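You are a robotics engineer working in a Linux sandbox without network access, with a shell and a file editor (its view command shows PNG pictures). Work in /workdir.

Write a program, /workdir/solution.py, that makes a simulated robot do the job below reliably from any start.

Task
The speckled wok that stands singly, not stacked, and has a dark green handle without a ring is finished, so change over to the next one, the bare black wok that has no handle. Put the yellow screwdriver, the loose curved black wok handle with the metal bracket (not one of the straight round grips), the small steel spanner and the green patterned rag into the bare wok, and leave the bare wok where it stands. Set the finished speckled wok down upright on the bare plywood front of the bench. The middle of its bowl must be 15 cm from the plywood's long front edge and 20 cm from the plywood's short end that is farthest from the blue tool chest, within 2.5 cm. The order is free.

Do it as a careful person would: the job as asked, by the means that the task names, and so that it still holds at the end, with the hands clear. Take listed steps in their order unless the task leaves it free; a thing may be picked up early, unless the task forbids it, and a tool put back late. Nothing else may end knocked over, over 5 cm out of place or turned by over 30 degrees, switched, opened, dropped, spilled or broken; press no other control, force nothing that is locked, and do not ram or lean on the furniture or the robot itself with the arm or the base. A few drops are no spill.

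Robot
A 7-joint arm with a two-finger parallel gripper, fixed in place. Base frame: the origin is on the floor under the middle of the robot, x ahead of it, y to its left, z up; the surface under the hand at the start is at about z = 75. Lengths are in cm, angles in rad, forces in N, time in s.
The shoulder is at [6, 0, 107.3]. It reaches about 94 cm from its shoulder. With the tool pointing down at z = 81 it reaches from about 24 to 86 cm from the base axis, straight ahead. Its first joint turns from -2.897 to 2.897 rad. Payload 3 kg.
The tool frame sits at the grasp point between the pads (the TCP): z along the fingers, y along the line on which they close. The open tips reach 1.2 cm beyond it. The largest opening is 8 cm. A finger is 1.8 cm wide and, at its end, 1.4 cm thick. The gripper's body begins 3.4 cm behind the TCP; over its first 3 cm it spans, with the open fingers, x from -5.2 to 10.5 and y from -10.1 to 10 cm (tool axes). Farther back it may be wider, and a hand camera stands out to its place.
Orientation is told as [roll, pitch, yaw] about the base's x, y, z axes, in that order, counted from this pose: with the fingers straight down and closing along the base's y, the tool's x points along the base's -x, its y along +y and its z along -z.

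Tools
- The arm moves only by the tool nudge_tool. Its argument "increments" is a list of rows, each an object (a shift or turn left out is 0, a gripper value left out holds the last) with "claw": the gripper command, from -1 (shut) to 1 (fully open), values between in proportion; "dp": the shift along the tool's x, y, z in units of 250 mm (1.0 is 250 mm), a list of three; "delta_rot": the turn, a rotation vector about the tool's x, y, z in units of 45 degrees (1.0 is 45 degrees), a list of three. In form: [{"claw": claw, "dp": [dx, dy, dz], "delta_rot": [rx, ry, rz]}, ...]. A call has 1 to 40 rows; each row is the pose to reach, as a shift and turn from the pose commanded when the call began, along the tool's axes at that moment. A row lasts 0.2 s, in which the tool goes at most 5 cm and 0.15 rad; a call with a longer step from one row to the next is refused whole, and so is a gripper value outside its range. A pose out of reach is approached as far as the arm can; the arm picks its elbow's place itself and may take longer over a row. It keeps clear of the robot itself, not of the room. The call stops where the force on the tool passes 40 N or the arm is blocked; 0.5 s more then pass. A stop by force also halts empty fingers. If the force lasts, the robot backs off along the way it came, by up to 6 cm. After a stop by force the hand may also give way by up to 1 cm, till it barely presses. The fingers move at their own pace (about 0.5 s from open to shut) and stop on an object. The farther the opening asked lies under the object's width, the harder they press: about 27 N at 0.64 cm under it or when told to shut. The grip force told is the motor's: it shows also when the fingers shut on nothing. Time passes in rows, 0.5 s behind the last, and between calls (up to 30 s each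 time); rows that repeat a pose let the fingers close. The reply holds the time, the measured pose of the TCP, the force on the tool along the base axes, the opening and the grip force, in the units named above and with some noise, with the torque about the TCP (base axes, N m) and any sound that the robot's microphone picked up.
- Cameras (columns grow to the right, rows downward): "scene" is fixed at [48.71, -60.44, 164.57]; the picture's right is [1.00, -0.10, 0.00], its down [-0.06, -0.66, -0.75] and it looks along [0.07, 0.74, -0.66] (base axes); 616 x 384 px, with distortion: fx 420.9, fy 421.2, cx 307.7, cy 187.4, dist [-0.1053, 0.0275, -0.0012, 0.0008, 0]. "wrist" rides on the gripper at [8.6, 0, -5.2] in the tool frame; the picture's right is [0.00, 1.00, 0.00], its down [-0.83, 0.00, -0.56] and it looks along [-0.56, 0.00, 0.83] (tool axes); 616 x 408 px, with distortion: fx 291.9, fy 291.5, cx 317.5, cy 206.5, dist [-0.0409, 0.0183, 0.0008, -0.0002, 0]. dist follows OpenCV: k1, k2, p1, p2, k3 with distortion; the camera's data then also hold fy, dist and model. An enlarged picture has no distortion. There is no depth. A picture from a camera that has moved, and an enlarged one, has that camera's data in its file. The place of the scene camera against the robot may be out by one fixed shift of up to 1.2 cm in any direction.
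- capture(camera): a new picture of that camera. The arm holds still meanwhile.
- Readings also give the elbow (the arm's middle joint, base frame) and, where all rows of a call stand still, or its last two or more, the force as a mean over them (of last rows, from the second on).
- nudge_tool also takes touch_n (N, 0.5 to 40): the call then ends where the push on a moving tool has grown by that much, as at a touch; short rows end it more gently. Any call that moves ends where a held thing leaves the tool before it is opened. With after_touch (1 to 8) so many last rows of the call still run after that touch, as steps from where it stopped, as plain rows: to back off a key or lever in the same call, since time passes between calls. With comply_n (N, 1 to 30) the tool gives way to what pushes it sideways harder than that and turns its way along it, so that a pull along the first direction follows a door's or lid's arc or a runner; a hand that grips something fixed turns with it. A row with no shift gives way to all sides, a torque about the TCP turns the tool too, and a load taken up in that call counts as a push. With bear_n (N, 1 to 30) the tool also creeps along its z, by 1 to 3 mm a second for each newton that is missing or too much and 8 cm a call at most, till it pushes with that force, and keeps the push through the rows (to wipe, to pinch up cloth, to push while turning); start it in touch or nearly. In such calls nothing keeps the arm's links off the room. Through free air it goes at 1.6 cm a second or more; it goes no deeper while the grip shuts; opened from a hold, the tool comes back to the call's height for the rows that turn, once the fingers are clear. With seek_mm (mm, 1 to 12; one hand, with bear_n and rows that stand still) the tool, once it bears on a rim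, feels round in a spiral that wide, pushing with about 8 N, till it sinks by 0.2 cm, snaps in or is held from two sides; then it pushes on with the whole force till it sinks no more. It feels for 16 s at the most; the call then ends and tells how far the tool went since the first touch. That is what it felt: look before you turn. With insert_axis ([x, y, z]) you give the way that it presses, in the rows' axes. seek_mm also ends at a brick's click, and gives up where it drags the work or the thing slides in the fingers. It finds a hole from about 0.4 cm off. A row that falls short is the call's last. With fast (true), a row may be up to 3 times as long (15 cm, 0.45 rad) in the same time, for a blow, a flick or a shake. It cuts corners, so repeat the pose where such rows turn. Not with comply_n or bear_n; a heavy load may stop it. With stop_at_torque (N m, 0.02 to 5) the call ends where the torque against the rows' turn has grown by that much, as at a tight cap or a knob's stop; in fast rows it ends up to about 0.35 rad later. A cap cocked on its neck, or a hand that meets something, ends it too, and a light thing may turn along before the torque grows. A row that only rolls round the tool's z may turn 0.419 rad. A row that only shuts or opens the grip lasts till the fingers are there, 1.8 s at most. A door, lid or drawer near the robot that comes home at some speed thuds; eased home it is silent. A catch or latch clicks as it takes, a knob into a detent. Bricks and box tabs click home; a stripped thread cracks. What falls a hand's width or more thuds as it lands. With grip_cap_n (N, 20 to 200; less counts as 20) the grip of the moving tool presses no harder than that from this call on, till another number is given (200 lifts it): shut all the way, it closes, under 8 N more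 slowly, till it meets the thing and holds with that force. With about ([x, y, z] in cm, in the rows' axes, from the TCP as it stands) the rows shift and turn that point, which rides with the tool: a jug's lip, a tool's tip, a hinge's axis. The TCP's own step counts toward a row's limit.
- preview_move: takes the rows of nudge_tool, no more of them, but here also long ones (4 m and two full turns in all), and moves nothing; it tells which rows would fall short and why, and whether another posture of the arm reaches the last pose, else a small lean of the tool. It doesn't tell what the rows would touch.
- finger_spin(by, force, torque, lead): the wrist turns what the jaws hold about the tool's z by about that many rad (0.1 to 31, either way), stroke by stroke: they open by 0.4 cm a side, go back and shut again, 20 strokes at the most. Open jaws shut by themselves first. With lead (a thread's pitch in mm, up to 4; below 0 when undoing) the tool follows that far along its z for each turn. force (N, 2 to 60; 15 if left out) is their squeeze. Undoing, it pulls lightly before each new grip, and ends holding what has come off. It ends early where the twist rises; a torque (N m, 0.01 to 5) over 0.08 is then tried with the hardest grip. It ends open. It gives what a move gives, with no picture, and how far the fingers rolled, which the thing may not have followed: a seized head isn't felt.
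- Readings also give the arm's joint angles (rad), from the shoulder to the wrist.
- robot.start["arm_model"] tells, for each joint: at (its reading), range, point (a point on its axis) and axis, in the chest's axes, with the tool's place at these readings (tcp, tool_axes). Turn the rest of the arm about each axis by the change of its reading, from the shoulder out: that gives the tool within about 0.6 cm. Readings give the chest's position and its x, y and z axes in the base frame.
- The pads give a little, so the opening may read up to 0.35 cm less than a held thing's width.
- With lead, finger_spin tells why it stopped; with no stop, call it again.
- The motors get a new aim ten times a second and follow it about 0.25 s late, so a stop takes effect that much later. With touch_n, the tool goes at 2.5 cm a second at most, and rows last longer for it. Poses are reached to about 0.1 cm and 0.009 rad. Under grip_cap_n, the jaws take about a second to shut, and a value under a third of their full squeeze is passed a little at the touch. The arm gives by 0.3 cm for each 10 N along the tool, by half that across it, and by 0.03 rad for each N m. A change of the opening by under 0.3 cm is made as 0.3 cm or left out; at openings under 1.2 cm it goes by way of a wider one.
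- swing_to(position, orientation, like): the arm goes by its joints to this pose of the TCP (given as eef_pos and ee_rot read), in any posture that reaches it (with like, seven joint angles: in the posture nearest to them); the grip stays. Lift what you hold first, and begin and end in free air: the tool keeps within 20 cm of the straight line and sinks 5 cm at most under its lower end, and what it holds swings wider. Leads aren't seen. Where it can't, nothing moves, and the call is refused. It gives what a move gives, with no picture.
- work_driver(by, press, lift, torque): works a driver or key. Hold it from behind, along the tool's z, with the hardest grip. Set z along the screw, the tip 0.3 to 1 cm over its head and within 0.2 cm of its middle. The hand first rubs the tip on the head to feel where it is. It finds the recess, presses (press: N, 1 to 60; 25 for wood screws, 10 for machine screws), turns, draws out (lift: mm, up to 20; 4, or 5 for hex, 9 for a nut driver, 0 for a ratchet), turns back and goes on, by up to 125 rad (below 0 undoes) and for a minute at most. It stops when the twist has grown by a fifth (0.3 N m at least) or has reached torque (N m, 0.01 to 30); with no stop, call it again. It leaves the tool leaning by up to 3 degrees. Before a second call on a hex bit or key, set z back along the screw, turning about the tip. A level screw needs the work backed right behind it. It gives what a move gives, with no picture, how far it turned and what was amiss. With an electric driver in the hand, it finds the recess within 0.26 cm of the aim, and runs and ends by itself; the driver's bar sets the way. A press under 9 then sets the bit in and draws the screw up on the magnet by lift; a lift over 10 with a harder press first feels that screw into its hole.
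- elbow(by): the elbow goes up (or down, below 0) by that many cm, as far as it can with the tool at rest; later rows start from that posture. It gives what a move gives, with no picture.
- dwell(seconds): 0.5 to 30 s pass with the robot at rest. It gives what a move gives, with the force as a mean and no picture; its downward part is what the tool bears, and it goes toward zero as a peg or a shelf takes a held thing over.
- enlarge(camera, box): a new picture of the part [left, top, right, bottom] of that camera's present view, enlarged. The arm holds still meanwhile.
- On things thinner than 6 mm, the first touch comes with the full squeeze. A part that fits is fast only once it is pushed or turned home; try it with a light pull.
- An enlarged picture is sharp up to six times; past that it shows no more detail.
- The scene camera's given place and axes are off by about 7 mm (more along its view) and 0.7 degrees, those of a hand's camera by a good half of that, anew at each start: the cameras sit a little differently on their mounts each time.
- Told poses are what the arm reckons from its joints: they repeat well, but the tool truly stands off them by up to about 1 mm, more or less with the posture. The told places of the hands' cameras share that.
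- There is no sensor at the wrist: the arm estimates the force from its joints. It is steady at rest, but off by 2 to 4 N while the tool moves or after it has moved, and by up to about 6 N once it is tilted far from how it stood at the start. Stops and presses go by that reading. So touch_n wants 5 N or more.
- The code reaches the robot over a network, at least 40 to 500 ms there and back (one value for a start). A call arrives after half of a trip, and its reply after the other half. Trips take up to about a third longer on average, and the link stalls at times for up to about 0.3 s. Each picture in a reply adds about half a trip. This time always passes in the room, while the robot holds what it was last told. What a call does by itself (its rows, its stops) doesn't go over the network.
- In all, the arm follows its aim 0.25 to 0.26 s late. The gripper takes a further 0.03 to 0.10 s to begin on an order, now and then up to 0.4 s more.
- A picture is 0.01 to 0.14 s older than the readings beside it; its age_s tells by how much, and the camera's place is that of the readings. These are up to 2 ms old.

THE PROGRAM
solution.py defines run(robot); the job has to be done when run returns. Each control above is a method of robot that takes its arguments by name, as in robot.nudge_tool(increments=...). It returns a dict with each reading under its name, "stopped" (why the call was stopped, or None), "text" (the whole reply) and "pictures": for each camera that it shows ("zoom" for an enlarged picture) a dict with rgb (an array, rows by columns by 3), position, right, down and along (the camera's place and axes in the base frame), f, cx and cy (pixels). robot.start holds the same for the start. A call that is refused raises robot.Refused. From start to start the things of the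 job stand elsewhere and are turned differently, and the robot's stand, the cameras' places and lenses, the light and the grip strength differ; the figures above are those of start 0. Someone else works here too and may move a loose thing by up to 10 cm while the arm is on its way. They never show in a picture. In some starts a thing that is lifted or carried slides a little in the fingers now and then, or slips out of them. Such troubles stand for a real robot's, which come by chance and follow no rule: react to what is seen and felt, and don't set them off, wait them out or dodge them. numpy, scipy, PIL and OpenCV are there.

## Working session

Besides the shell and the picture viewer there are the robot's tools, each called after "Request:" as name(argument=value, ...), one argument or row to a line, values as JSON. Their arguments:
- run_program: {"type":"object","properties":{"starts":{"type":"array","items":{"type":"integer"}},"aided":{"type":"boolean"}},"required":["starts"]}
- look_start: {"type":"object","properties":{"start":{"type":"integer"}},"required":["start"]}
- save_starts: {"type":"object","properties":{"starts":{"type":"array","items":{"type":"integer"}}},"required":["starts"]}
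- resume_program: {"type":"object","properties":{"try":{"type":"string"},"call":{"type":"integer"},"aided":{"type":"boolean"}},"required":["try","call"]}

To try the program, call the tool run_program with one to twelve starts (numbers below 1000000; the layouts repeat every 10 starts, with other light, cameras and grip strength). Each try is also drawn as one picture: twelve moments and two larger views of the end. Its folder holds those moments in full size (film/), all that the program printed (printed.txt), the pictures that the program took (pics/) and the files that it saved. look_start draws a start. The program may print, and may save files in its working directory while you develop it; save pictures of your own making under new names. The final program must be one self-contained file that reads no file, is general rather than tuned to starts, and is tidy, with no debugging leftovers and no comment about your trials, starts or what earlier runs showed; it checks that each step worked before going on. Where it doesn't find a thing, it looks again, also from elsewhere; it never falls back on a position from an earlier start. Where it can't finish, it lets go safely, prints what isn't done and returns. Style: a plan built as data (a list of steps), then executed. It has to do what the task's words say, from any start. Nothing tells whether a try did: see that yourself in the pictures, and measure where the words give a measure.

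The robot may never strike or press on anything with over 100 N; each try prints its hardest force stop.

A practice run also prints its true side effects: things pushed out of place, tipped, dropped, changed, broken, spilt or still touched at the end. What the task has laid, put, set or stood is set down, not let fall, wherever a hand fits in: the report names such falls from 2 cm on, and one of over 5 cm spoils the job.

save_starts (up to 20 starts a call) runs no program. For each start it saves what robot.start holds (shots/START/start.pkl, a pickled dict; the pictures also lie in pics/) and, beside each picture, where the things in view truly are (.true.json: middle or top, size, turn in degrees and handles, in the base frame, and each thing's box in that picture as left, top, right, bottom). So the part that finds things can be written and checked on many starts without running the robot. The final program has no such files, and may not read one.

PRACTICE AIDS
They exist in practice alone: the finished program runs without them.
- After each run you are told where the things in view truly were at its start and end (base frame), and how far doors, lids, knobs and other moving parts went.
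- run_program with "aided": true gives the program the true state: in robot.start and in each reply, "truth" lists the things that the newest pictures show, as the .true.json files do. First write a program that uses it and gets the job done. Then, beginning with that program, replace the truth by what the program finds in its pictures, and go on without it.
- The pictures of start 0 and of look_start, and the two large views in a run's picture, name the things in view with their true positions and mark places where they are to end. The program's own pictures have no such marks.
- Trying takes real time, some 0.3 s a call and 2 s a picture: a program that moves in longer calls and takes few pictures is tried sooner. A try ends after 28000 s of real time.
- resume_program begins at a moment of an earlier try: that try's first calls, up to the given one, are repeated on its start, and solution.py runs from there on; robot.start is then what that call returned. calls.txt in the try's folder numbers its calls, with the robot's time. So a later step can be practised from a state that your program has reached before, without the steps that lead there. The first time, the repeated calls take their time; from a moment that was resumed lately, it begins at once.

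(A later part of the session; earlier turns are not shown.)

View /workdir/out/s.png

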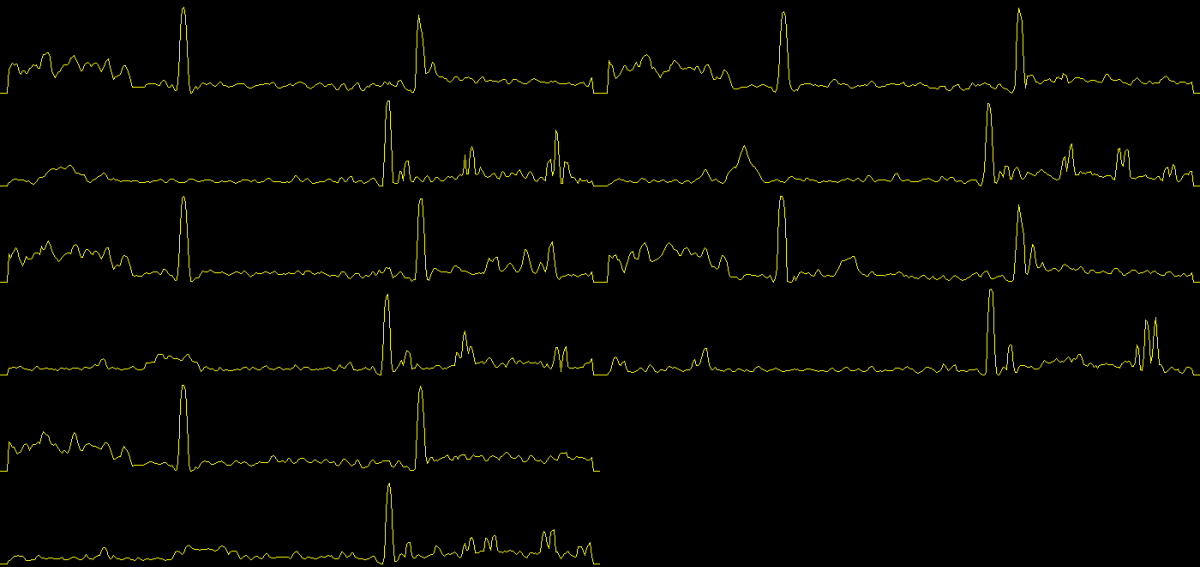

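```bash
cd /workdir && ls . dev runs && for f in head arm clear view; do echo "=== $f"; cat dev/p_$f.py; done
```

```text
.:
dev
out
pics
runs
shots
solution.py
start0

dev:
a1.py
a2.py
e1.py
e2.py
e3.py
e4.py
e5.py
e6.py
lib0.py
mont.py
off.py
p_arm.py
p_bench.py
p_clear.py
p_head.py
p_view.py
p_wok.py
rect.py
sheet.py
t_bench.py
t_col.py
t_wok.py

runs:
002_start1
003_start3
004_start3
005_start0
006_start3
007_start0
008_start3
009_start0
010_start1
010_start2
010_start4
010_start6
010_start7
=== head
"""Change over from the finished speckled wok to the bare one.

Lengths are in cm and angles in rad, in the robot's base frame.
"""
import math

import cv2
import numpy as np
from scipy import ndimage, optimize
from scipy.spatial.transform import Rotation

UP = np.array([0.0, 0.0, 1.0])
BENCH_Z = 75.0
=== arm


# ------------------------------------------------------------------ geometry

TOOL_DOWN = np.diag([-1.0, 1.0, -1.0])
CAMERA_AT = np.array([8.6, 0.0, -5.2])
CAMERA_PITCH = 0.597
TIP = 1.2


class Failed(Exception):
    """A step did not work."""


def wrap(angle):
    return (angle + math.pi) % (2 * math.pi) - math.pi


def heading(angle):
    return np.array([math.cos(angle), math.sin(angle), 0.0])


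def bearing(vector):
    return math.atan2(vector[1], vector[0])


def at_height(point, z):
    return np.array([point[0], point[1], z], float)


def flat_distance(a, b):
    return math.hypot(a[0] - b[0], a[1] - b[1])


def tool_axes(yaw, pitch=0.0, roll=0.0):
    """Tool axes for a hand that faces `yaw`, with its camera behind it."""
    return Rotation.from_euler("xyz", [roll, pitch, yaw]).as_matrix() @ TOOL_DOWN


def tool_angles(axes):
    roll, pitch, yaw = Rotation.from_matrix(axes @ TOOL_DOWN).as_euler("xyz")
    return yaw, pitch, roll


class Kinematics:
    """The arm's chain, for choosing poses and postures that it reaches with ease."""

    def __init__(self, start):
        model = start["arm_model"]
        chest, axes = np.array(start["chest position"]), np.array(start["chest axes"]).T
        self.zero = np.array(model["at"])
        self.low, self.high = np.array(model["range"]).T
        self.points = np.array(model["point"]) @ axes.T + chest
        self.axes = np.array(model["axis"]) @ axes.T
        self.axes /= np.linalg.norm(self.axes, axis=1, keepdims=True)
        self.tcp = axes @ np.array(model["tcp"]) + chest
        self.tool = Rotation.from_matrix(axes @ np.array(model["tool_axes"]).T).as_matrix()
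        self.shoulder = self.points[1]

    def forward(self, joints):
        turn, shift, points, axes = np.eye(3), np.zeros(3), [], []
        for point, axis, angle in zip(self.points, self.axes, joints - self.zero):
            points.append(turn @ point + shift)
            axes.append(turn @ axis)
            own = cv2.Rodrigues(axis * angle)[0]
            shift = shift + turn @ (point - own @ point)
            turn = turn @ own
        tcp, axes = turn @ self.tcp + shift, np.array(axes)
        jacobian = np.vstack([np.cross(axes, tcp - np.array(points)).T / 30.0, axes.T])
        return tcp, turn @ self.tool, jacobian

    def twist(self, position, axes):
        """The hand's yaw against the arm's bearing, counted within the wrist's range."""
        middle = -(self.low[6] + self.high[6]) / 2
        return wrap(tool_angles(axes)[0] - bearing(position - self.shoulder) - middle) + middle

    def solve(self, position, axes):
        """An elbow-up posture for this pose, or None if it lies too near the arm's limits."""
        joints = np.array([bearing(position - self.shoulder), 0.3, 0.0, 1.8, 0.0, 1.1,
                           -self.twist(position, axes)])
        low, high = self.low + 0.06, self.high - 0.06
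        low[3] = 0.55
        for step in range(70):
            tcp, tool, jacobian = self.forward(joints)
            miss = np.concatenate([(position - tcp) / 30.0, cv2.Rodrigues(axes @ tool.T)[0].ravel()])
            if step > 8 and np.linalg.norm(miss) < 2e-3:
                return joints
            inverse = jacobian.T @ np.linalg.inv(jacobian @ jacobian.T + 2e-3 * np.eye(6))
            ease = -joints * np.array([0, 0, 0.4, 0, 0.1, 0, 0]) * (step < 25)
            change = inverse @ miss + ease - inverse @ (jacobian @ ease)
            joints = np.clip(joints + change / max(1.0, np.abs(change).max() / 0.4), low, high)
        return None


# ----------------------------------------------------------------------- arm

class Arm:
    """Moves to poses in the base frame, and keeps the newest readings."""

    def __init__(self, robot):
        self.robot = robot
        self.chain = Kinematics(robot.start)
        self.claw = 1.0
        self.note(robot.start)

    def note(self, reply):
        self.position = np.array(reply["eef_pos"], float)
        roll, pitch, yaw = reply["ee_rot"]
        self.axes = tool_axes(yaw, pitch, roll)
        self.joints = np.array(reply["joint angles"], float)
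        self.force = np.array(reply["ft_force"], float)
        self.opening, self.squeeze = reply["opening"], reply["grip_force"]
        self.stopped = reply["stopped"]
        return self.stopped is None

    def path(self, position, axes, pace):
        """Poses from here to there, eased at both ends, with the wrist inside its range."""
        start = np.array(tool_angles(self.axes))
        turn = np.array(tool_angles(axes)) - start
        turn[0] = (wrap(bearing(position - self.chain.shoulder) - bearing(self.position - self.chain.shoulder))
                   + self.chain.twist(position, axes) - self.chain.twist(self.position, self.axes))
        shift = position - self.position
        count = max(1, math.ceil(1.3 * max(np.linalg.norm(shift) / pace, np.abs(turn).sum() / 0.13)))
        shares = np.arange(1, count + 1) / count
        shares -= 0.28 * np.sin(2 * math.pi * shares) / (2 * math.pi)
        return [(self.position + share * shift, tool_axes(*(start + share * turn))) for share in shares]

    def follow(self, poses, **options):
        """Run through the poses; False if the arm was stopped on the way."""
        while poses:
            rows = []
            for position, axes in poses[:40]:
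                turn = Rotation.from_matrix(self.axes.T @ axes).as_rotvec()
                if rows and np.linalg.norm(turn) > 2.6:
                    break
                rows.append({"claw": self.claw,
                             "dp": (self.axes.T @ (position - self.position) / 25.0).tolist(),
                             "delta_rot": (turn / (math.pi / 4)).tolist()})
            poses = poses[len(rows):]
            if not self.note(self.robot.nudge_tool(increments=rows, **options)):
                return False
        return True

    def move(self, position, axes=None, pace=4.0, **options):
        axes = self.axes if axes is None else axes
        return self.follow(self.path(np.array(position, float), axes, pace), **options)

    def fingers(self, opening, rows=2, **options):
        self.claw = float(np.clip(opening / 4.0 - 1.0, -1.0, 1.0))
        return self.note(self.robot.nudge_tool(increments=[{"claw": self.claw}] * rows, **options))

    def rise(self, z):
        if self.position[2] < z - 0.5:
            return self.move(at_height(self.position, z))
        return True

    def travel(self, position, axes):
        """Take the empty hand through free air to a pose, arriving with the elbow up."""
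        posture = self.chain.solve(position, axes)
        if posture is None:
            return False
        yaw, pitch, roll = tool_angles(axes)
        try:
            return self.note(self.robot.swing_to(position=position.tolist(), orientation=[roll, pitch, yaw],
                                                 like=posture.tolist()))
        except self.robot.Refused:
            return self.move(position, axes)

    def picture(self, box=None):
        reply = self.robot.capture(camera="wrist") if box is None else self.robot.enlarge(camera="wrist", box=box)
        return reply["pictures"]["wrist" if box is None else "zoom"]
=== clear


# ----------------------------------------------------------------- clearance

BOWL_RADII = np.array([0.0, 0.38, 0.55, 0.71, 0.84, 0.93, 1.0])
BOWL_HEIGHTS = np.array([0.03, 0.03, 0.15, 0.34, 0.56, 0.78, 1.0])


def block(xs, ys, z):
    x, y = np.meshgrid(np.linspace(*xs, int(xs[1] - xs[0]) + 2), np.linspace(*ys, int(ys[1] - ys[0]) + 2))
    return np.column_stack([x.ravel(), y.ravel(), np.full(x.size, z)])


HAND_BODY = np.vstack([block((-2.2, 2.2), (-10.1, 10.1), -3.4), block((-3.2, 3.2), (-10.4, 10.4), -7.0),
                       block((-5.2, -2.0), (-2.2, 2.2), -3.6), block((7.0, 10.5), (-1.8, 1.8), -3.8),
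                       block((3.0, 12.0), (-1.8, 1.8), -6.5)])


def bowl_height(points, centre, radius, depth):
    """Height of a wok's inner face over the bench at these places; zero outside its rim."""
    share = np.hypot(points[..., 0] - centre[0], points[..., 1] - centre[1]) / radius
    return np.where(share < 1.015, depth * np.interp(share, BOWL_RADII, BOWL_HEIGHTS), 0.0)
=== view


# ------------------------------------------------------------------ pictures

class Patch:
    """A level grid of places on or over the bench."""

    def __init__(self, centre, reach, cell, turn=0.0):
        self.centre, self.cell, self.turn = at_height(centre, 0.0), cell, turn
        self.along, self.across = heading(turn), heading(turn + math.pi / 2)
        self.half = np.round(np.broadcast_to(reach, 2) / cell).astype(int)
        rows, columns = np.indices(2 * self.half[::-1] + 1)
        self.points = self.place(columns, rows)
        self.shape = rows.shape

    def place(self, column, row, z=0.0):
        return (self.centre + z * UP + np.multiply.outer(np.subtract(column, self.half[0]) * self.cell, self.along)
                + np.multiply.outer(np.subtract(row, self.half[1]) * self.cell, self.across))

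    def cells(self, points):
        """Column and row of these places."""
        offset = points - self.centre
        return offset @ self.along / self.cell + self.half[0], offset @ self.across / self.cell + self.half[1]


class Mount:
    """The hand camera's errors: how it sits on the hand, and its colour cast."""

    def __init__(self):
        self.error = np.zeros(6)
        self.cast = np.zeros(3, np.float32)


class View:
    """One picture of the hand camera, with the fingers masked out."""

    def __init__(self, picture, tcp, tool, opening, mount):
        self.picture, self.mount = picture, mount
        self.told = np.array([picture["right"], picture["down"], picture["along"]], float).T
        self.logs = np.log(picture["rgb"].astype(np.float32) + 12.0)
        self.grey = np.log(picture["rgb"].astype(np.float32).mean(axis=2) + 12.0)
        self.free = np.ones(self.grey.shape, np.float32)
        pad = [(x, y, z) for x in (-1.1, 1.1) for y in (-0.3, 1.6) for z in (-1.2, 1.45)]
        stem = [(x, y, z) for x in (-1.3, 1.3) for y, z in ((0.2, -0.6), (1.8, -0.2), (0.4, -3.2), (3.0, -3.0))]
        for side in (-1, 1):
            for part in (pad, stem):
                corners = (np.array(part) + [0, opening / 2, 0]) * [1, side, 1]
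                outline = cv2.convexHull(self.project(tcp + corners @ tool.T).astype(np.int32))
                cv2.fillConvexPoly(self.free, outline, 0.0)

    def pose(self, error=None):
        error = self.mount.error if error is None else error
        return self.picture["position"] + self.told @ error[:3], self.told @ cv2.Rodrigues(error[3:])[0]

    def distort(self, x, y):
        k1, k2, p1, p2, k3 = self.picture.get("dist", np.zeros(5))
        r2 = x * x + y * y
        gain = 1 + r2 * (k1 + r2 * (k2 + r2 * k3))
        return (x * gain + 2 * p1 * x * y + p2 * (r2 + 2 * x * x),
                y * gain + p1 * (r2 + 2 * y * y) + 2 * p2 * x * y)

    def project(self, points):
        position, axes = self.pose()
        local = (points - position) @ axes
        depth = np.maximum(local[..., 2], 1e-3)
        x, y = self.distort(np.clip(local[..., 0] / depth, -3, 3), np.clip(local[..., 1] / depth, -3, 3))
        f = self.picture["f"]
        return np.stack([self.picture["cx"] + f * x, self.picture["cy"] + self.picture.get("fy", f) * y], axis=-1)

    def rays(self, pixels):
        """Lines of sight through these pixels, in the camera's own axes."""
        f = self.picture["f"]
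        seen = (np.asarray(pixels, float) - [self.picture["cx"], self.picture["cy"]]) / [f, self.picture.get("fy", f)]
        true = seen.copy()
        for _ in range(4):
            true += seen - np.stack(self.distort(true[..., 0], true[..., 1]), axis=-1)
        return np.concatenate([true, np.ones_like(true[..., :1])], axis=-1)

    def on_level(self, rays, z, error=None):
        position, axes = self.pose(error)
        rays = rays @ axes.T
        return position + rays * ((z - position[2]) / rays[..., 2])[..., None]

    def sample(self, image, points):
        """The image's values at these places (rows by columns by 3), and which of them are in sight."""
        pixels = self.project(points).astype(np.float32)
        values = cv2.remap(image, pixels, None, cv2.INTER_LINEAR, borderMode=cv2.BORDER_REPLICATE)
        return values, cv2.remap(self.free, pixels, None, cv2.INTER_LINEAR) > 0.99

    def level(self, image, patch, z):
        """The image laid onto a patch at height z, smoothed to the patch's cells."""
        size = patch.cell * self.picture["f"] / np.linalg.norm(self.pose()[0] - at_height(patch.centre, z))
        if size > 1.5:
            image = cv2.GaussianBlur(image, (0, 0), 0.4 * size)
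        return self.sample(image, patch.points + z * UP)

    def tints(self):
        """Red against green and blue against green, as logarithms, free of the colour cast."""
        logs = cv2.GaussianBlur(self.logs, (0, 0), 0.8) - self.mount.cast
        return logs[..., 0] - logs[..., 1], logs[..., 2] - logs[..., 1]


def slopes(image, sigma):
    return (ndimage.gaussian_filter(image, sigma, order=(0, 1)), ndimage.gaussian_filter(image, sigma, order=(1, 0)))


def correlate(image, kernel):
    return cv2.filter2D(image.astype(np.float32), -1, kernel.astype(np.float32), borderType=cv2.BORDER_CONSTANT)


def peaks(score, spacing, least):
    """Row and column of the score's local maxima, best first."""
    found = np.argwhere((score == ndimage.maximum_filter(score, spacing)) & (score > least))
    return sorted(map(tuple, found), key=lambda cell: -score[cell])
```

```bash
cd /workdir && for f in p_wok p_bench off t_bench sheet a2; do echo "=== $f"; cat dev/$f.py; done
```

```text
=== p_wok


# ---------------------------------------------------------------------- woks

BARE_SIZE = (14.9, 8.2)
SPECKLED_SIZE = (15.9, 8.8)


class Wok:
    """A wok's rim: its middle, radius and height over the bench."""

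    def __init__(self, centre, radius, depth):
        self.centre, self.radius, self.depth = at_height(centre, 0.0), radius, depth
        self.handle = None

    def ring(self, angles, radii, z=None):
        spokes = np.column_stack([np.cos(angles), np.sin(angles), np.zeros(len(angles))])
        return at_height(self.centre, BENCH_Z + self.depth if z is None else z) + spokes[:, None] * np.reshape(radii, (-1, 1))

    def height(self, points):
        return bowl_height(points, self.centre, self.radius, self.depth)


def rim_candidates(views, patch, size):
    """Middles of dark discs of this wok's size, best first."""
    radius, depth = size
    reach = int(radius / patch.cell) + 3
    y, x = np.mgrid[-reach:reach + 1, -reach:reach + 1] * patch.cell
    spoke = np.maximum(np.hypot(x, y), 1e-6)
    ring = np.exp(-0.5 * ((spoke - radius) / 0.45) ** 2)
    ring /= ring.sum()
    votes, weight = np.zeros(patch.shape), np.zeros(patch.shape)
    for view in views:
        grey, seen = view.level(view.grey, patch, BENCH_Z + depth)
        seen = ndimage.binary_erosion(seen, iterations=2)
        gx, gy = slopes(grey, 1.2)
        scale = seen / (np.hypot(gx, gy) + 0.05)
        votes += correlate(gx * scale, ring * x / spoke) + correlate(gy * scale, ring * y / spoke)
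        weight += correlate(seen, ring)
    score = votes / (weight + 0.4)
    return [patch.place(column, row) for row, column in peaks(score, int(12 / patch.cell), 0.2)[:4]]


def rim_rays(view, wok, span):
    """Lines of sight to the wok's rim, where the dark bowl ends within `span` of its expected place."""
    angles = np.linspace(0, 2 * math.pi, 120, endpoint=False)
    radii = wok.radius + np.arange(-span - 0.4, span + 0.41, 0.04)
    points = wok.ring(angles, radii)
    grey, seen = view.sample(view.grey, points)
    rise = ndimage.gaussian_filter1d(grey, 2.0, axis=1, order=1)[:, 10:-10] / 0.04
    crest = (rise == ndimage.maximum_filter1d(rise, 7, axis=1)) & (rise > np.maximum(0.8, 0.45 * rise.max(axis=1))[:, None])
    crest[:, [0, -1]] = False
    good = seen.all(axis=1) & crest.any(axis=1)
    return view.rays(view.project(points[good, 10 + crest[good].argmax(axis=1)]).reshape(-1, 2))


def rim_misses(view, rays, centre, radius, z, error=None):
    points = view.on_level(rays, z, error)
    return np.hypot(points[:, 0] - centre[0], points[:, 1] - centre[1]) - radius


def fit_rim(views, centre, size, free_height=False):
    """Fit a rim of about this size; returns the wok and the share of its rim that was found, or None."""
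    wok = Wok(centre, *size)
    for span in (1.4, 0.7, 0.45):
        edges = [(view, rim_rays(view, wok, span)) for view in views]
        edges = [(view, rays) for view, rays in edges if len(rays) >= 15]
        if sum(len(rays) for _, rays in edges) < 45:
            return None

        def misses(x):
            return np.concatenate([rim_misses(view, rays, x, x[2], BENCH_Z + x[3]) for view, rays in edges]
                                  + [[(x[3] - size[1]) * (0.1 if free_height else 30.0)]])

        x = optimize.least_squares(misses, [*wok.centre[:2], wok.radius, wok.depth], loss="cauchy", f_scale=span / 4).x
        wok = Wok(x, x[2], x[3])
    ring = wok.ring(np.linspace(0, 2 * math.pi, 120, endpoint=False), [wok.radius - 0.9, wok.radius + 0.9])
    in_sight = sum(view.sample(view.grey, ring)[1].all(axis=1).sum() for view, _ in edges)
    return wok, (np.abs(misses(x)) < 0.25).sum() / max(in_sight, 60)


def calibrate(mount, views, woks):
    """Find how the camera sits on the hand, from the same rims seen in differently turned views."""
    for span in (1.3, 0.6, 0.4):
        edges = [(index, view, rim_rays(view, wok, span)) for index, wok in enumerate(woks) for view in views]
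        edges = [edge for edge in edges if len(edge[2]) >= 25]

        def misses(x):
            rims = x[6:].reshape(-1, 3)
            return np.concatenate([rim_misses(view, rays, rims[i], rims[i, 2], BENCH_Z + woks[i].depth, x[:6])
                                   for i, view, rays in edges] + [x[:3] / 3.0, x[3:6] / 0.05])

        guess = np.concatenate([mount.error] + [[*wok.centre[:2], wok.radius] for wok in woks])
        x = optimize.least_squares(misses, guess, loss="soft_l1", f_scale=span / 6, x_scale=np.where(np.isin(np.arange(len(guess)), (3, 4, 5)), 0.02, 1.0)).x
        mount.error = x[:6]
        for wok, rim in zip(woks, x[6:].reshape(-1, 3)):
            wok.centre, wok.radius = at_height(rim, 0.0), rim[2]
    return float(np.median(np.abs(misses(x))))
=== p_bench


# --------------------------------------------------------------------- bench

MAT_TINT = np.array([-0.16, -0.02])
PLYWOOD_TINT = np.array([0.07, -0.18])


def bench_masks(view, patch):
    """Where this view shows the green mat, and where bare wood."""
    tints, seen = view.level(np.dstack(view.tints() + (view.grey,)), patch, BENCH_Z)
    seen &= tints[..., 2] > 4.2
    return [seen & (np.linalg.norm(tints[..., :2] - tint, axis=2) < 0.13) for tint in (MAT_TINT, PLYWOOD_TINT)], tints


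def find_seam(views, patch):
    """The line where the plywood meets the mat: a point on it, and the way to the bench's back."""
    points, mats = [], []
    for view in views:
        (mat, wood), _ = bench_masks(view, patch)
        mat, wood = (ndimage.binary_opening(mask, iterations=2) for mask in (mat, wood))
        points.append(patch.points[ndimage.binary_dilation(mat, iterations=2) & ndimage.binary_dilation(wood, iterations=2)])
        mats.append(patch.points[mat])
    points, mats = np.vstack(points), np.vstack(mats)
    if len(points) < 100:
        return None
    best = (0, 0.0, 0.0)
    for angle in np.arange(0, math.pi, 0.01):
        offsets = np.sort(points @ heading(angle))
        counts = np.searchsorted(offsets, offsets + 2.0) - np.arange(len(offsets))
        best = max(best, (counts.max(), angle, offsets[counts.argmax()] + 1.0))
    on_line = points[np.abs(points @ heading(best[1]) - best[2]) < 1.5]
    middle = on_line.mean(axis=0)
    along = np.linalg.svd(on_line - middle, full_matrices=False)[2][0]
    if np.ptp(on_line @ along) < 30:
        return None
    back = np.cross(UP, along)
    return middle, back * np.sign(np.median((mats - middle) @ back))


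def colour_cast(views, patch):
    """The camera's colour cast, from the mat and the plywood."""
    found = [bench_masks(view, patch) for view in views]
    offsets = [np.median(np.vstack([tints[masks[i]][:, :2] for masks, tints in found]), axis=0) - tint
               for i, tint in enumerate((MAT_TINT, PLYWOOD_TINT))]
    red, blue = np.mean(offsets, axis=0)
    return np.array([red, 0.0, blue], np.float32)


def edge_profile(views, patch, woks):
    """For each column of the patch, the share of its places at which the bench's colour steps."""
    steps, counts = np.zeros(patch.shape[1]), np.zeros(patch.shape[1])
    for view in views:
        values, seen = view.level(np.dstack(view.tints() + (view.grey,)), patch, BENCH_Z)
        seen &= ~hidden_by(woks, view, patch.points + BENCH_Z * UP)
        seen = ndimage.binary_erosion(seen, np.ones((5, 11)))
        values = cv2.blur(values, (1, 9)) * np.array([3.0, 3.0, 1.0], np.float32)
        near = np.roll(values, -2, axis=1) - np.roll(values, 2, axis=1)
        far = np.roll(values, -5, axis=1) - np.roll(values, 5, axis=1)
        sharp = np.linalg.norm(near, axis=2) - 0.7 * np.linalg.norm(far - near, axis=2)
        steps += (np.clip(sharp / 0.08, 0, 1) * seen).sum(axis=0)
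        counts += seen.sum(axis=0)
    return steps / np.maximum(counts, 60)


def hidden_by(woks, view, points):
    """Which of these places on the bench lie behind a wok's bowl."""
    eye, hidden = view.pose()[0], np.zeros(points.shape[:-1], bool)
    for wok in woks:
        for share, rise in ((1.03, 1.0), (0.86, 0.56), (0.6, 0.15)):
            crossing = points + (eye - points) * (wok.depth * rise / (eye[2] - BENCH_Z))
            hidden |= np.linalg.norm(crossing[..., :2] - wok.centre[:2], axis=-1) < wok.radius * share
    return hidden
=== off
import pickle, glob, sys, time
sys.path.insert(0, '/workdir/dev')
from sheet import sheet
PARTS = [p for p in ('head','arm','clear','view','wok','bench','things','handle') if glob.glob(f'/workdir/dev/p_{p}.py')]
exec(compile(''.join(open(f'/workdir/dev/p_{p}.py').read() for p in PARTS), 'parts', 'exec'))
np.set_printoptions(precision=2, suppress=True, linewidth=160)
class Run:
    def __init__(s, d):
        s.dir = d; s.shots = pickle.load(open(d + '/shots.pkl', 'rb')); s.mount = Mount()
    def view(s, i, opening=8):
        x = s.shots[i]; v = View(x[1], x[3], x[4], x[5] if len(x) > 5 else opening, s.mount); v.name = x[0]; v.truth = x[2]; v.index = i; return v
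    def views(s, *names, upto=999, frm=0): return [s.view(i) for i, x in enumerate(s.shots) if x[0] in names and frm <= i < upto]
    def true(s, name, frm=0):
        for x in s.shots[frm:]:
            for t in x[2] or []:
                if t['name'] == name: return t
def runs(pat='010_*'): return [Run(d) for d in sorted(glob.glob('/workdir/runs/' + pat))]
=== t_bench
from off import *
def prep(r):
    sw = r.views('sweep'); patch = Patch((50, 0), (60, 110), 0.6)
    allv = r.views('sweep','end','chest','woks')
    woks = [fit_rim(allv, r.true(n)['centre'], s)[0] for n, s in (('bare wok', BARE_SIZE), ('speckled wok', SPECKLED_SIZE))]
    calibrate(r.mount, allv, woks); r.mount.cast = colour_cast(sw, patch)
    t = r.true('plywood bench front'); r.U = heading(math.radians(t['yaw'])); r.V = np.cross(UP, r.U); r.o = at_height(t['top'], 0)
    r.woks = woks; r.allv = allv; r.patch = patch
if __name__ == '__main__':
  ims = []
  for r in runs():
    prep(r)
    m, back = find_seam(r.allv, r.patch)
    print(r.dir[-7:], r.mount.cast, 'seam v', round((m - r.o) @ r.V, 2), 'angle', round(math.degrees(wrap(bearing(back) - bearing(r.V))), 2))
    im = np.zeros((220, 700, 3), np.uint8)
    for k, (c, reach, d) in enumerate([(r.o - 30*r.U, (35, 28), -back), (r.o - 50*r.U, (35, 11), -np.cross(back, UP))]):
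        p = Patch(c, reach, 0.2, bearing(d)); pr = edge_profile(r.allv, p, r.woks)
        x = (p.points[p.half[1]] - r.o) @ (r.V if k == 0 else r.U)
        print('    ', [(round(x[i], 2), round(pr[i], 2)) for (i,) in peaks(pr, 9, 0.25)])
        cv2.polylines(im, [np.column_stack([np.arange(len(pr))*2, 108*(k+1) - pr*100]).astype(np.int32)], False, (0, 255, 255))
    ims.append(im)
  cv2.imwrite('../out/s.png', sheet(ims, 2, 600))
=== sheet
import sys, pickle, numpy as np, cv2
def sheet(ims, cols=2, w=616):
    ims=[cv2.resize(i,(w,int(round(i.shape[0]*w/i.shape[1]))),interpolation=cv2.INTER_AREA) for i in ims]
    h=max(i.shape[0] for i in ims)
    ims=[np.pad(i,((0,h-i.shape[0]),(0,0),(0,0))) for i in ims]
    while len(ims)%cols: ims.append(np.zeros_like(ims[0]))
    return np.vstack([np.hstack(ims[i:i+cols]) for i in range(0,len(ims),cols)])
if __name__=='__main__':
    sh=pickle.load(open(sys.argv[1],'rb'))
    idx=[int(x) for x in sys.argv[2].split(',')] if len(sys.argv)>2 and sys.argv[2]!='all' else range(len(sh))
    ims=[]
    for i in idx:
        im=sh[i][1]['rgb'][:,:,::-1].copy(); print(i,sh[i][0],im.shape,{k:v for k,v in sh[i][1].items() if k in('f','cx','cy','dist')})
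        cv2.putText(im,f'{i} {sh[i][0]}',(5,20),0,0.6,(0,255,255),2); ims.append(im)
    cv2.imwrite('out/s.png',sheet(ims,int(sys.argv[3]) if len(sys.argv)>3 else 2,int(sys.argv[4]) if len(sys.argv)>4 else 616))
=== a2

import pickle
LOG = open('log.txt', 'w'); SHOTS = []
def log(*a): print(*a, file=LOG, flush=True)
def run(robot):
    try: job(robot)
    finally: pickle.dump(SHOTS, open('shots.pkl', 'wb'))
def job(robot):
    arm = Arm(robot); T = {}
    on = arm.note
    def note(rep):
        ok = on(rep); log('   t', rep['t'], arm.position, (rep['stopped'] or '')[:60], 'F', rep['ft_force'], 'o', rep['opening'], rep['grip_force'], 'q', np.round(arm.joints, 2), [l for l in rep['text'].split('\n') if 'sound' in l or 'heard' in l]); return ok
    arm.note = note
    def take(truth):
        for t in truth:
            n = t['name']
            if n == 'wok handle' and 'speckled wok' in T and abs(flat_distance(t['centre'], T['speckled wok']['centre']) - 24) < 1.2 and abs(wrap(math.radians(t['yaw'] - T['speckled wok']['yaw']))) < 0.1: continue
            if n in ('spanner', 'screwdriver', 'wok handle', 'patterned rag', 'bare wok', 'speckled wok') and n in T and flat_distance(t['centre'], T[n]['centre']) > 1 and arm.squeeze < 5: log('MOVED', n, T[n]['centre'], T[n].get('yaw'), t['centre'], t.get('yaw'))
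            T[n] = t
    take([t for t in robot.start['truth'] if t['name'] != 'wok handle'])
    def shot(name, box=None, cam='wrist'):
        log('shot', len(SHOTS), name)
        rep = robot.capture(camera=cam) if box is None else robot.enlarge(camera=cam, box=box)
        take([t for t in rep['truth'] if t['name'] != 'wok handle']); take([t for t in rep['truth'] if t['name'] == 'wok handle'])
        SHOTS.append((name, list(rep['pictures'].values())[0], rep['truth'], arm.position.copy(), arm.axes.copy()))
    def view(name, cam, yaw, out, zoom=False):
        R = tool_axes(yaw, CAMERA_PITCH - out)
        if not arm.travel(cam - R @ CAMERA_AT, R): log('UNREACHED', name); return
        shot(name)
        if zoom: shot(name + 'z', box=[158, 90, 478, 302])
    sh = arm.chain.shoulder
    def look(name, P, side, tilt, dist, zoom=False):
        az = bearing(P - sh)
        for k in range(12):
            yaw = az + side*(1 - k/14); tau = tilt + 0.04*k
            R = tool_axes(yaw, CAMERA_PITCH - tau - 0.15); cam = P + dist*(math.cos(tau)*UP - math.sin(tau)*heading(yaw))
            if arm.travel(cam - R @ CAMERA_AT, R): break
        else: log('UNREACHED', name); return
        log('look', name, k); shot(name)
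        if zoom:
            h = int(292*15/dist); shot(name + 'z', box=[317-h, max(0, 162-int(h*.8)), 317+h, 162+int(h*.8)])
    def clear(p, R):
        P = p + HAND_BODY @ R.T; best = 9
        for n, rad, dep in (('bare wok', 14.9, 8.2), ('speckled wok', 15.9, 8.8)):
            for d in (0, 1, 2, 3):
                for o in ([0,0,0],[d,0,0],[-d,0,0],[0,d,0],[0,-d,0]):
                    best = min(best, max(d, 0) + max(0, (P[:, 2] - 75 - bowl_height(P + o, T[n]['centre'], rad, dep)).min()))
        return best
    arm.rise(110)
    for az in (-0.9, 0, 0.9): view('sweep', at_height(sh, 138) + 42*heading(az), az, 0.12)
    t = T['plywood bench front']; U = heading(math.radians(t['yaw'])); V = np.cross(UP, U); o = at_height(t['top'], 0); yv = bearing(V)
    B = lambda u, v, z: o + u*U + v*V + z*UP
    view('end', B(-50, -2, 125), yv + 0.3, 0.0); view('end', B(-35, 0, 130), yv + 0.9, 0.1)
    view('chest', B(10, -2, 125), yv - 1.2, 0.6)
    look('woks', B(-40, 33, 80), 0.5, 0.3, 52); look('woks', B(-25, 30, 80), -0.6, 0.3, 50)
    bw = lambda: at_height(T['bare wok']['centre'], 0)
    def best(p, yaw, pitch=0):
        c = [tool_axes(yaw + f, pi) for f in (0, math.pi) for pi in (0, 0.25, -0.25)]
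        c = [R for R in c if arm.chain.solve(p, R) is not None and arm.chain.solve(at_height(p, 92), R) is not None]
        return min(c, key=lambda R: 0.2*abs(arm.chain.twist(p, R) - 0.3) - min(2, clear(p, R)) + 3*abs(tool_angles(R)[1]))
    def target(name):
        t = T[name]
        if name == 'spanner': return at_height(t['centre'], t['centre'][2] + 0.6), math.radians(t['yaw']), 4
        if name == 'screwdriver':
            h = np.array(t['handles'][0]); d = np.array(t['centre']) - h; d /= np.linalg.norm(d); return h + 1.5*d, bearing(d), 5
        if name == 'wok handle':
            h = np.array(t['handles'][0]); d = heading(math.radians(t['yaw'])); return h + 2.5*d, bearing(d), 5
        c = np.array(t['own_corners']); d = c[2] + c[3] - c[0] - c[1]; d /= np.linalg.norm(d)
        return at_height(np.array(t['centre']) - 1.5*d, 75.8), bearing(d), 7.5
    def put(name, off):
        for attempt in range(3):
            if attempt: shot('lost', cam='scene')
            log('==', name, attempt)
            arm.rise(100); arm.fingers(8)
            g, yaw, w = target(name); az = bearing(g - sh)
            for side, tilt in [(1.1, 0.3), (-1.1, 0.3)] + [(0, 0.15)]*(name == 'wok handle'): look(name, g, side, tilt, 32, True)
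            g, yaw, w = target(name); R = best(g, yaw)
            arm.travel(at_height(g, 92), R); shot(name + ' hover')
            g, yaw, w = target(name); R = best(g, yaw)
            arm.fingers(w); arm.move(g + 7*UP, R); shot(name + ' pre')
            g2 = target(name)[0]
            if flat_distance(g, g2) > 1: continue
            arm.move(g + 1.5*UP, R, pace=2)
            if not arm.move(g, R, pace=0.3, touch_n=6): arm.move(arm.position + 0.12*UP, R)
            arm.fingers(0, 5); shot(name + ' shut')
            ok = arm.move(at_height(g, 90), R, pace=2); shot(name + ' lifted')
            if not ok or arm.opening < 0.15: log('LOST', name); continue
            p = bw() + off*U; R = min([tool_axes(yv), tool_axes(yv + math.pi)], key=lambda R: abs(arm.chain.twist(p, R) - 0.3))
            ok = arm.move(at_height(p, 90), R, pace=3); shot(name + ' over')
            if not ok: log('LOST', name); continue
            arm.move(at_height(p, 84), R, pace=2); arm.move(at_height(p, 76.3 if name != 'patterned rag' else 79), R, pace=0.3, touch_n=5)
            arm.fingers(arm.opening + 1.6 if name != 'patterned rag' else 4, 3); arm.rise(97); arm.fingers(8); shot(name + ' placed'); return
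    def wok():
        for attempt in range(3):
            log('== wok', attempt)
            arm.rise(100); arm.fingers(8)
            c = at_height(T['speckled wok']['centre'], 0); az = bearing(c - sh)
            look('wok', at_height(c, 82), 0.6, 0.25, 42); look('wok', at_height(c, 82), -0.6, 0.25, 42)
            w = T['speckled wok']; c = at_height(w['centre'], 0); goal = B(-40, 1, 0)
            if flat_distance(c, goal) < 1: return
            if (c - o) @ V > 27:
                e = (goal - c)/np.linalg.norm(goal - c); R = tool_axes(bearing(e) - math.pi/2, 0, -0.4)
                g = c + 15.4*e + 82.6*UP; z = R[:, 2]
                arm.fingers(4); arm.travel(g - 14*z, R); shot('rim hover'); arm.move(g - 3*z, R); arm.move(g, R, pace=1, touch_n=8); arm.fingers(0, 4)
                arm.move(g + 10*e + 0.3*UP, R, pace=1); arm.fingers(4); arm.move(arm.position - 14*z, R); arm.fingers(8)
                c = c + 10*e; look('wok2', at_height(c, 82), 0.0, 0.25, 42)
            w = T['speckled wok']; c = at_height(w['centre'], 0); ah = math.radians(w['yaw']) + math.pi; e = heading(ah)
            R = tool_axes(ah, 0.3); g = c + 18.9*e + 80.8*UP; z = R[:, 2]
            arm.fingers(5.5); arm.travel(g - 14*z, R); shot('handle hover'); arm.move(g - 4*z, R); shot('handle pre'); arm.move(g, R, pace=0.7); arm.fingers(0, 5); shot('wok shut')
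            if not arm.move(g + 3.2*UP, R, pace=0.7): log('LOST wok'); continue
            shot('wok up'); log(T['speckled wok'])
            if not arm.move(goal + 18.9*e + 84*UP, R, pace=1.5): log('LOST wok'); continue
            shot('wok over'); log(T['speckled wok'])
            arm.move(goal + 18.9*e + 80.8*UP, R, pace=0.5); arm.fingers(5.5, 3); arm.move(arm.position - 14*z, R)
    put('spanner', -2); put('screwdriver', 2); wok(); put('wok handle', -1.5); put('patterned rag', 1)
    view('final', B(-15, 0, 130), yv, 0.0)
```

```bash
cd /workdir && python3 - <<'E'
import pickle
sh=pickle.load(open('runs/010_start2/shots.pkl','rb'))
print([(i,s[0]) for i,s in enumerate(sh)])
E
python3 dev/sheet.py runs/010_start2/shots.pkl 0,1,2,3,4,5,6,7 2 616 >/dev/null
```

```text
[(0, 'sweep'), (1, 'sweep'), (2, 'sweep'), (3, 'end'), (4, 'end'), (5, 'chest'), (6, 'woks'), (7, 'woks'), (8, 'spanner'), (9, 'spannerz'), (10, 'spanner'), (11, 'spannerz'), (12, 'spanner hover'), (13, 'spanner pre'), (14, 'spanner shut'), (15, 'spanner lifted'), (16, 'spanner over'), (17, 'spanner placed'), (18, 'screwdriver'), (19, 'screwdriverz'), (20, 'screwdriver'), (21, 'screwdriverz'), (22, 'screwdriver hover'), (23, 'screwdriver pre'), (24, 'screwdriver shut'), (25, 'screwdriver lifted'), (26, 'screwdriver over'), (27, 'screwdriver placed'), (28, 'wok'), (29, 'wok'), (30, 'rim hover'), (31, 'wok2'), (32, 'handle hover'), (33, 'handle pre'), (34, 'wok shut'), (35, 'wok up'), (36, 'wok over'), (37, 'wok'), (38, 'wok'), (39, 'wok handle'), (40, 'wok handlez'), (41, 'wok handle'), (42, 'wok handlez'), (43, 'wok handle'), (44, 'wok handlez'), (45, 'wok handle hover'), (46, 'wok handle pre'), (47, 'wok handle shut'), (48, 'wok handle lifted'), (49, 'wok handle over'), (50, 'wok handle placed'), (51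, 'patterned rag'), (52, 'patterned ragz'), (53, 'patterned rag'), (54, 'patterned ragz'), (55, 'patterned rag hover'), (56, 'patterned rag pre'), (57, 'patterned rag shut'), (58, 'patterned rag lifted'), (59, 'patterned rag over'), (60, 'patterned rag placed'), (61, 'final')]
```

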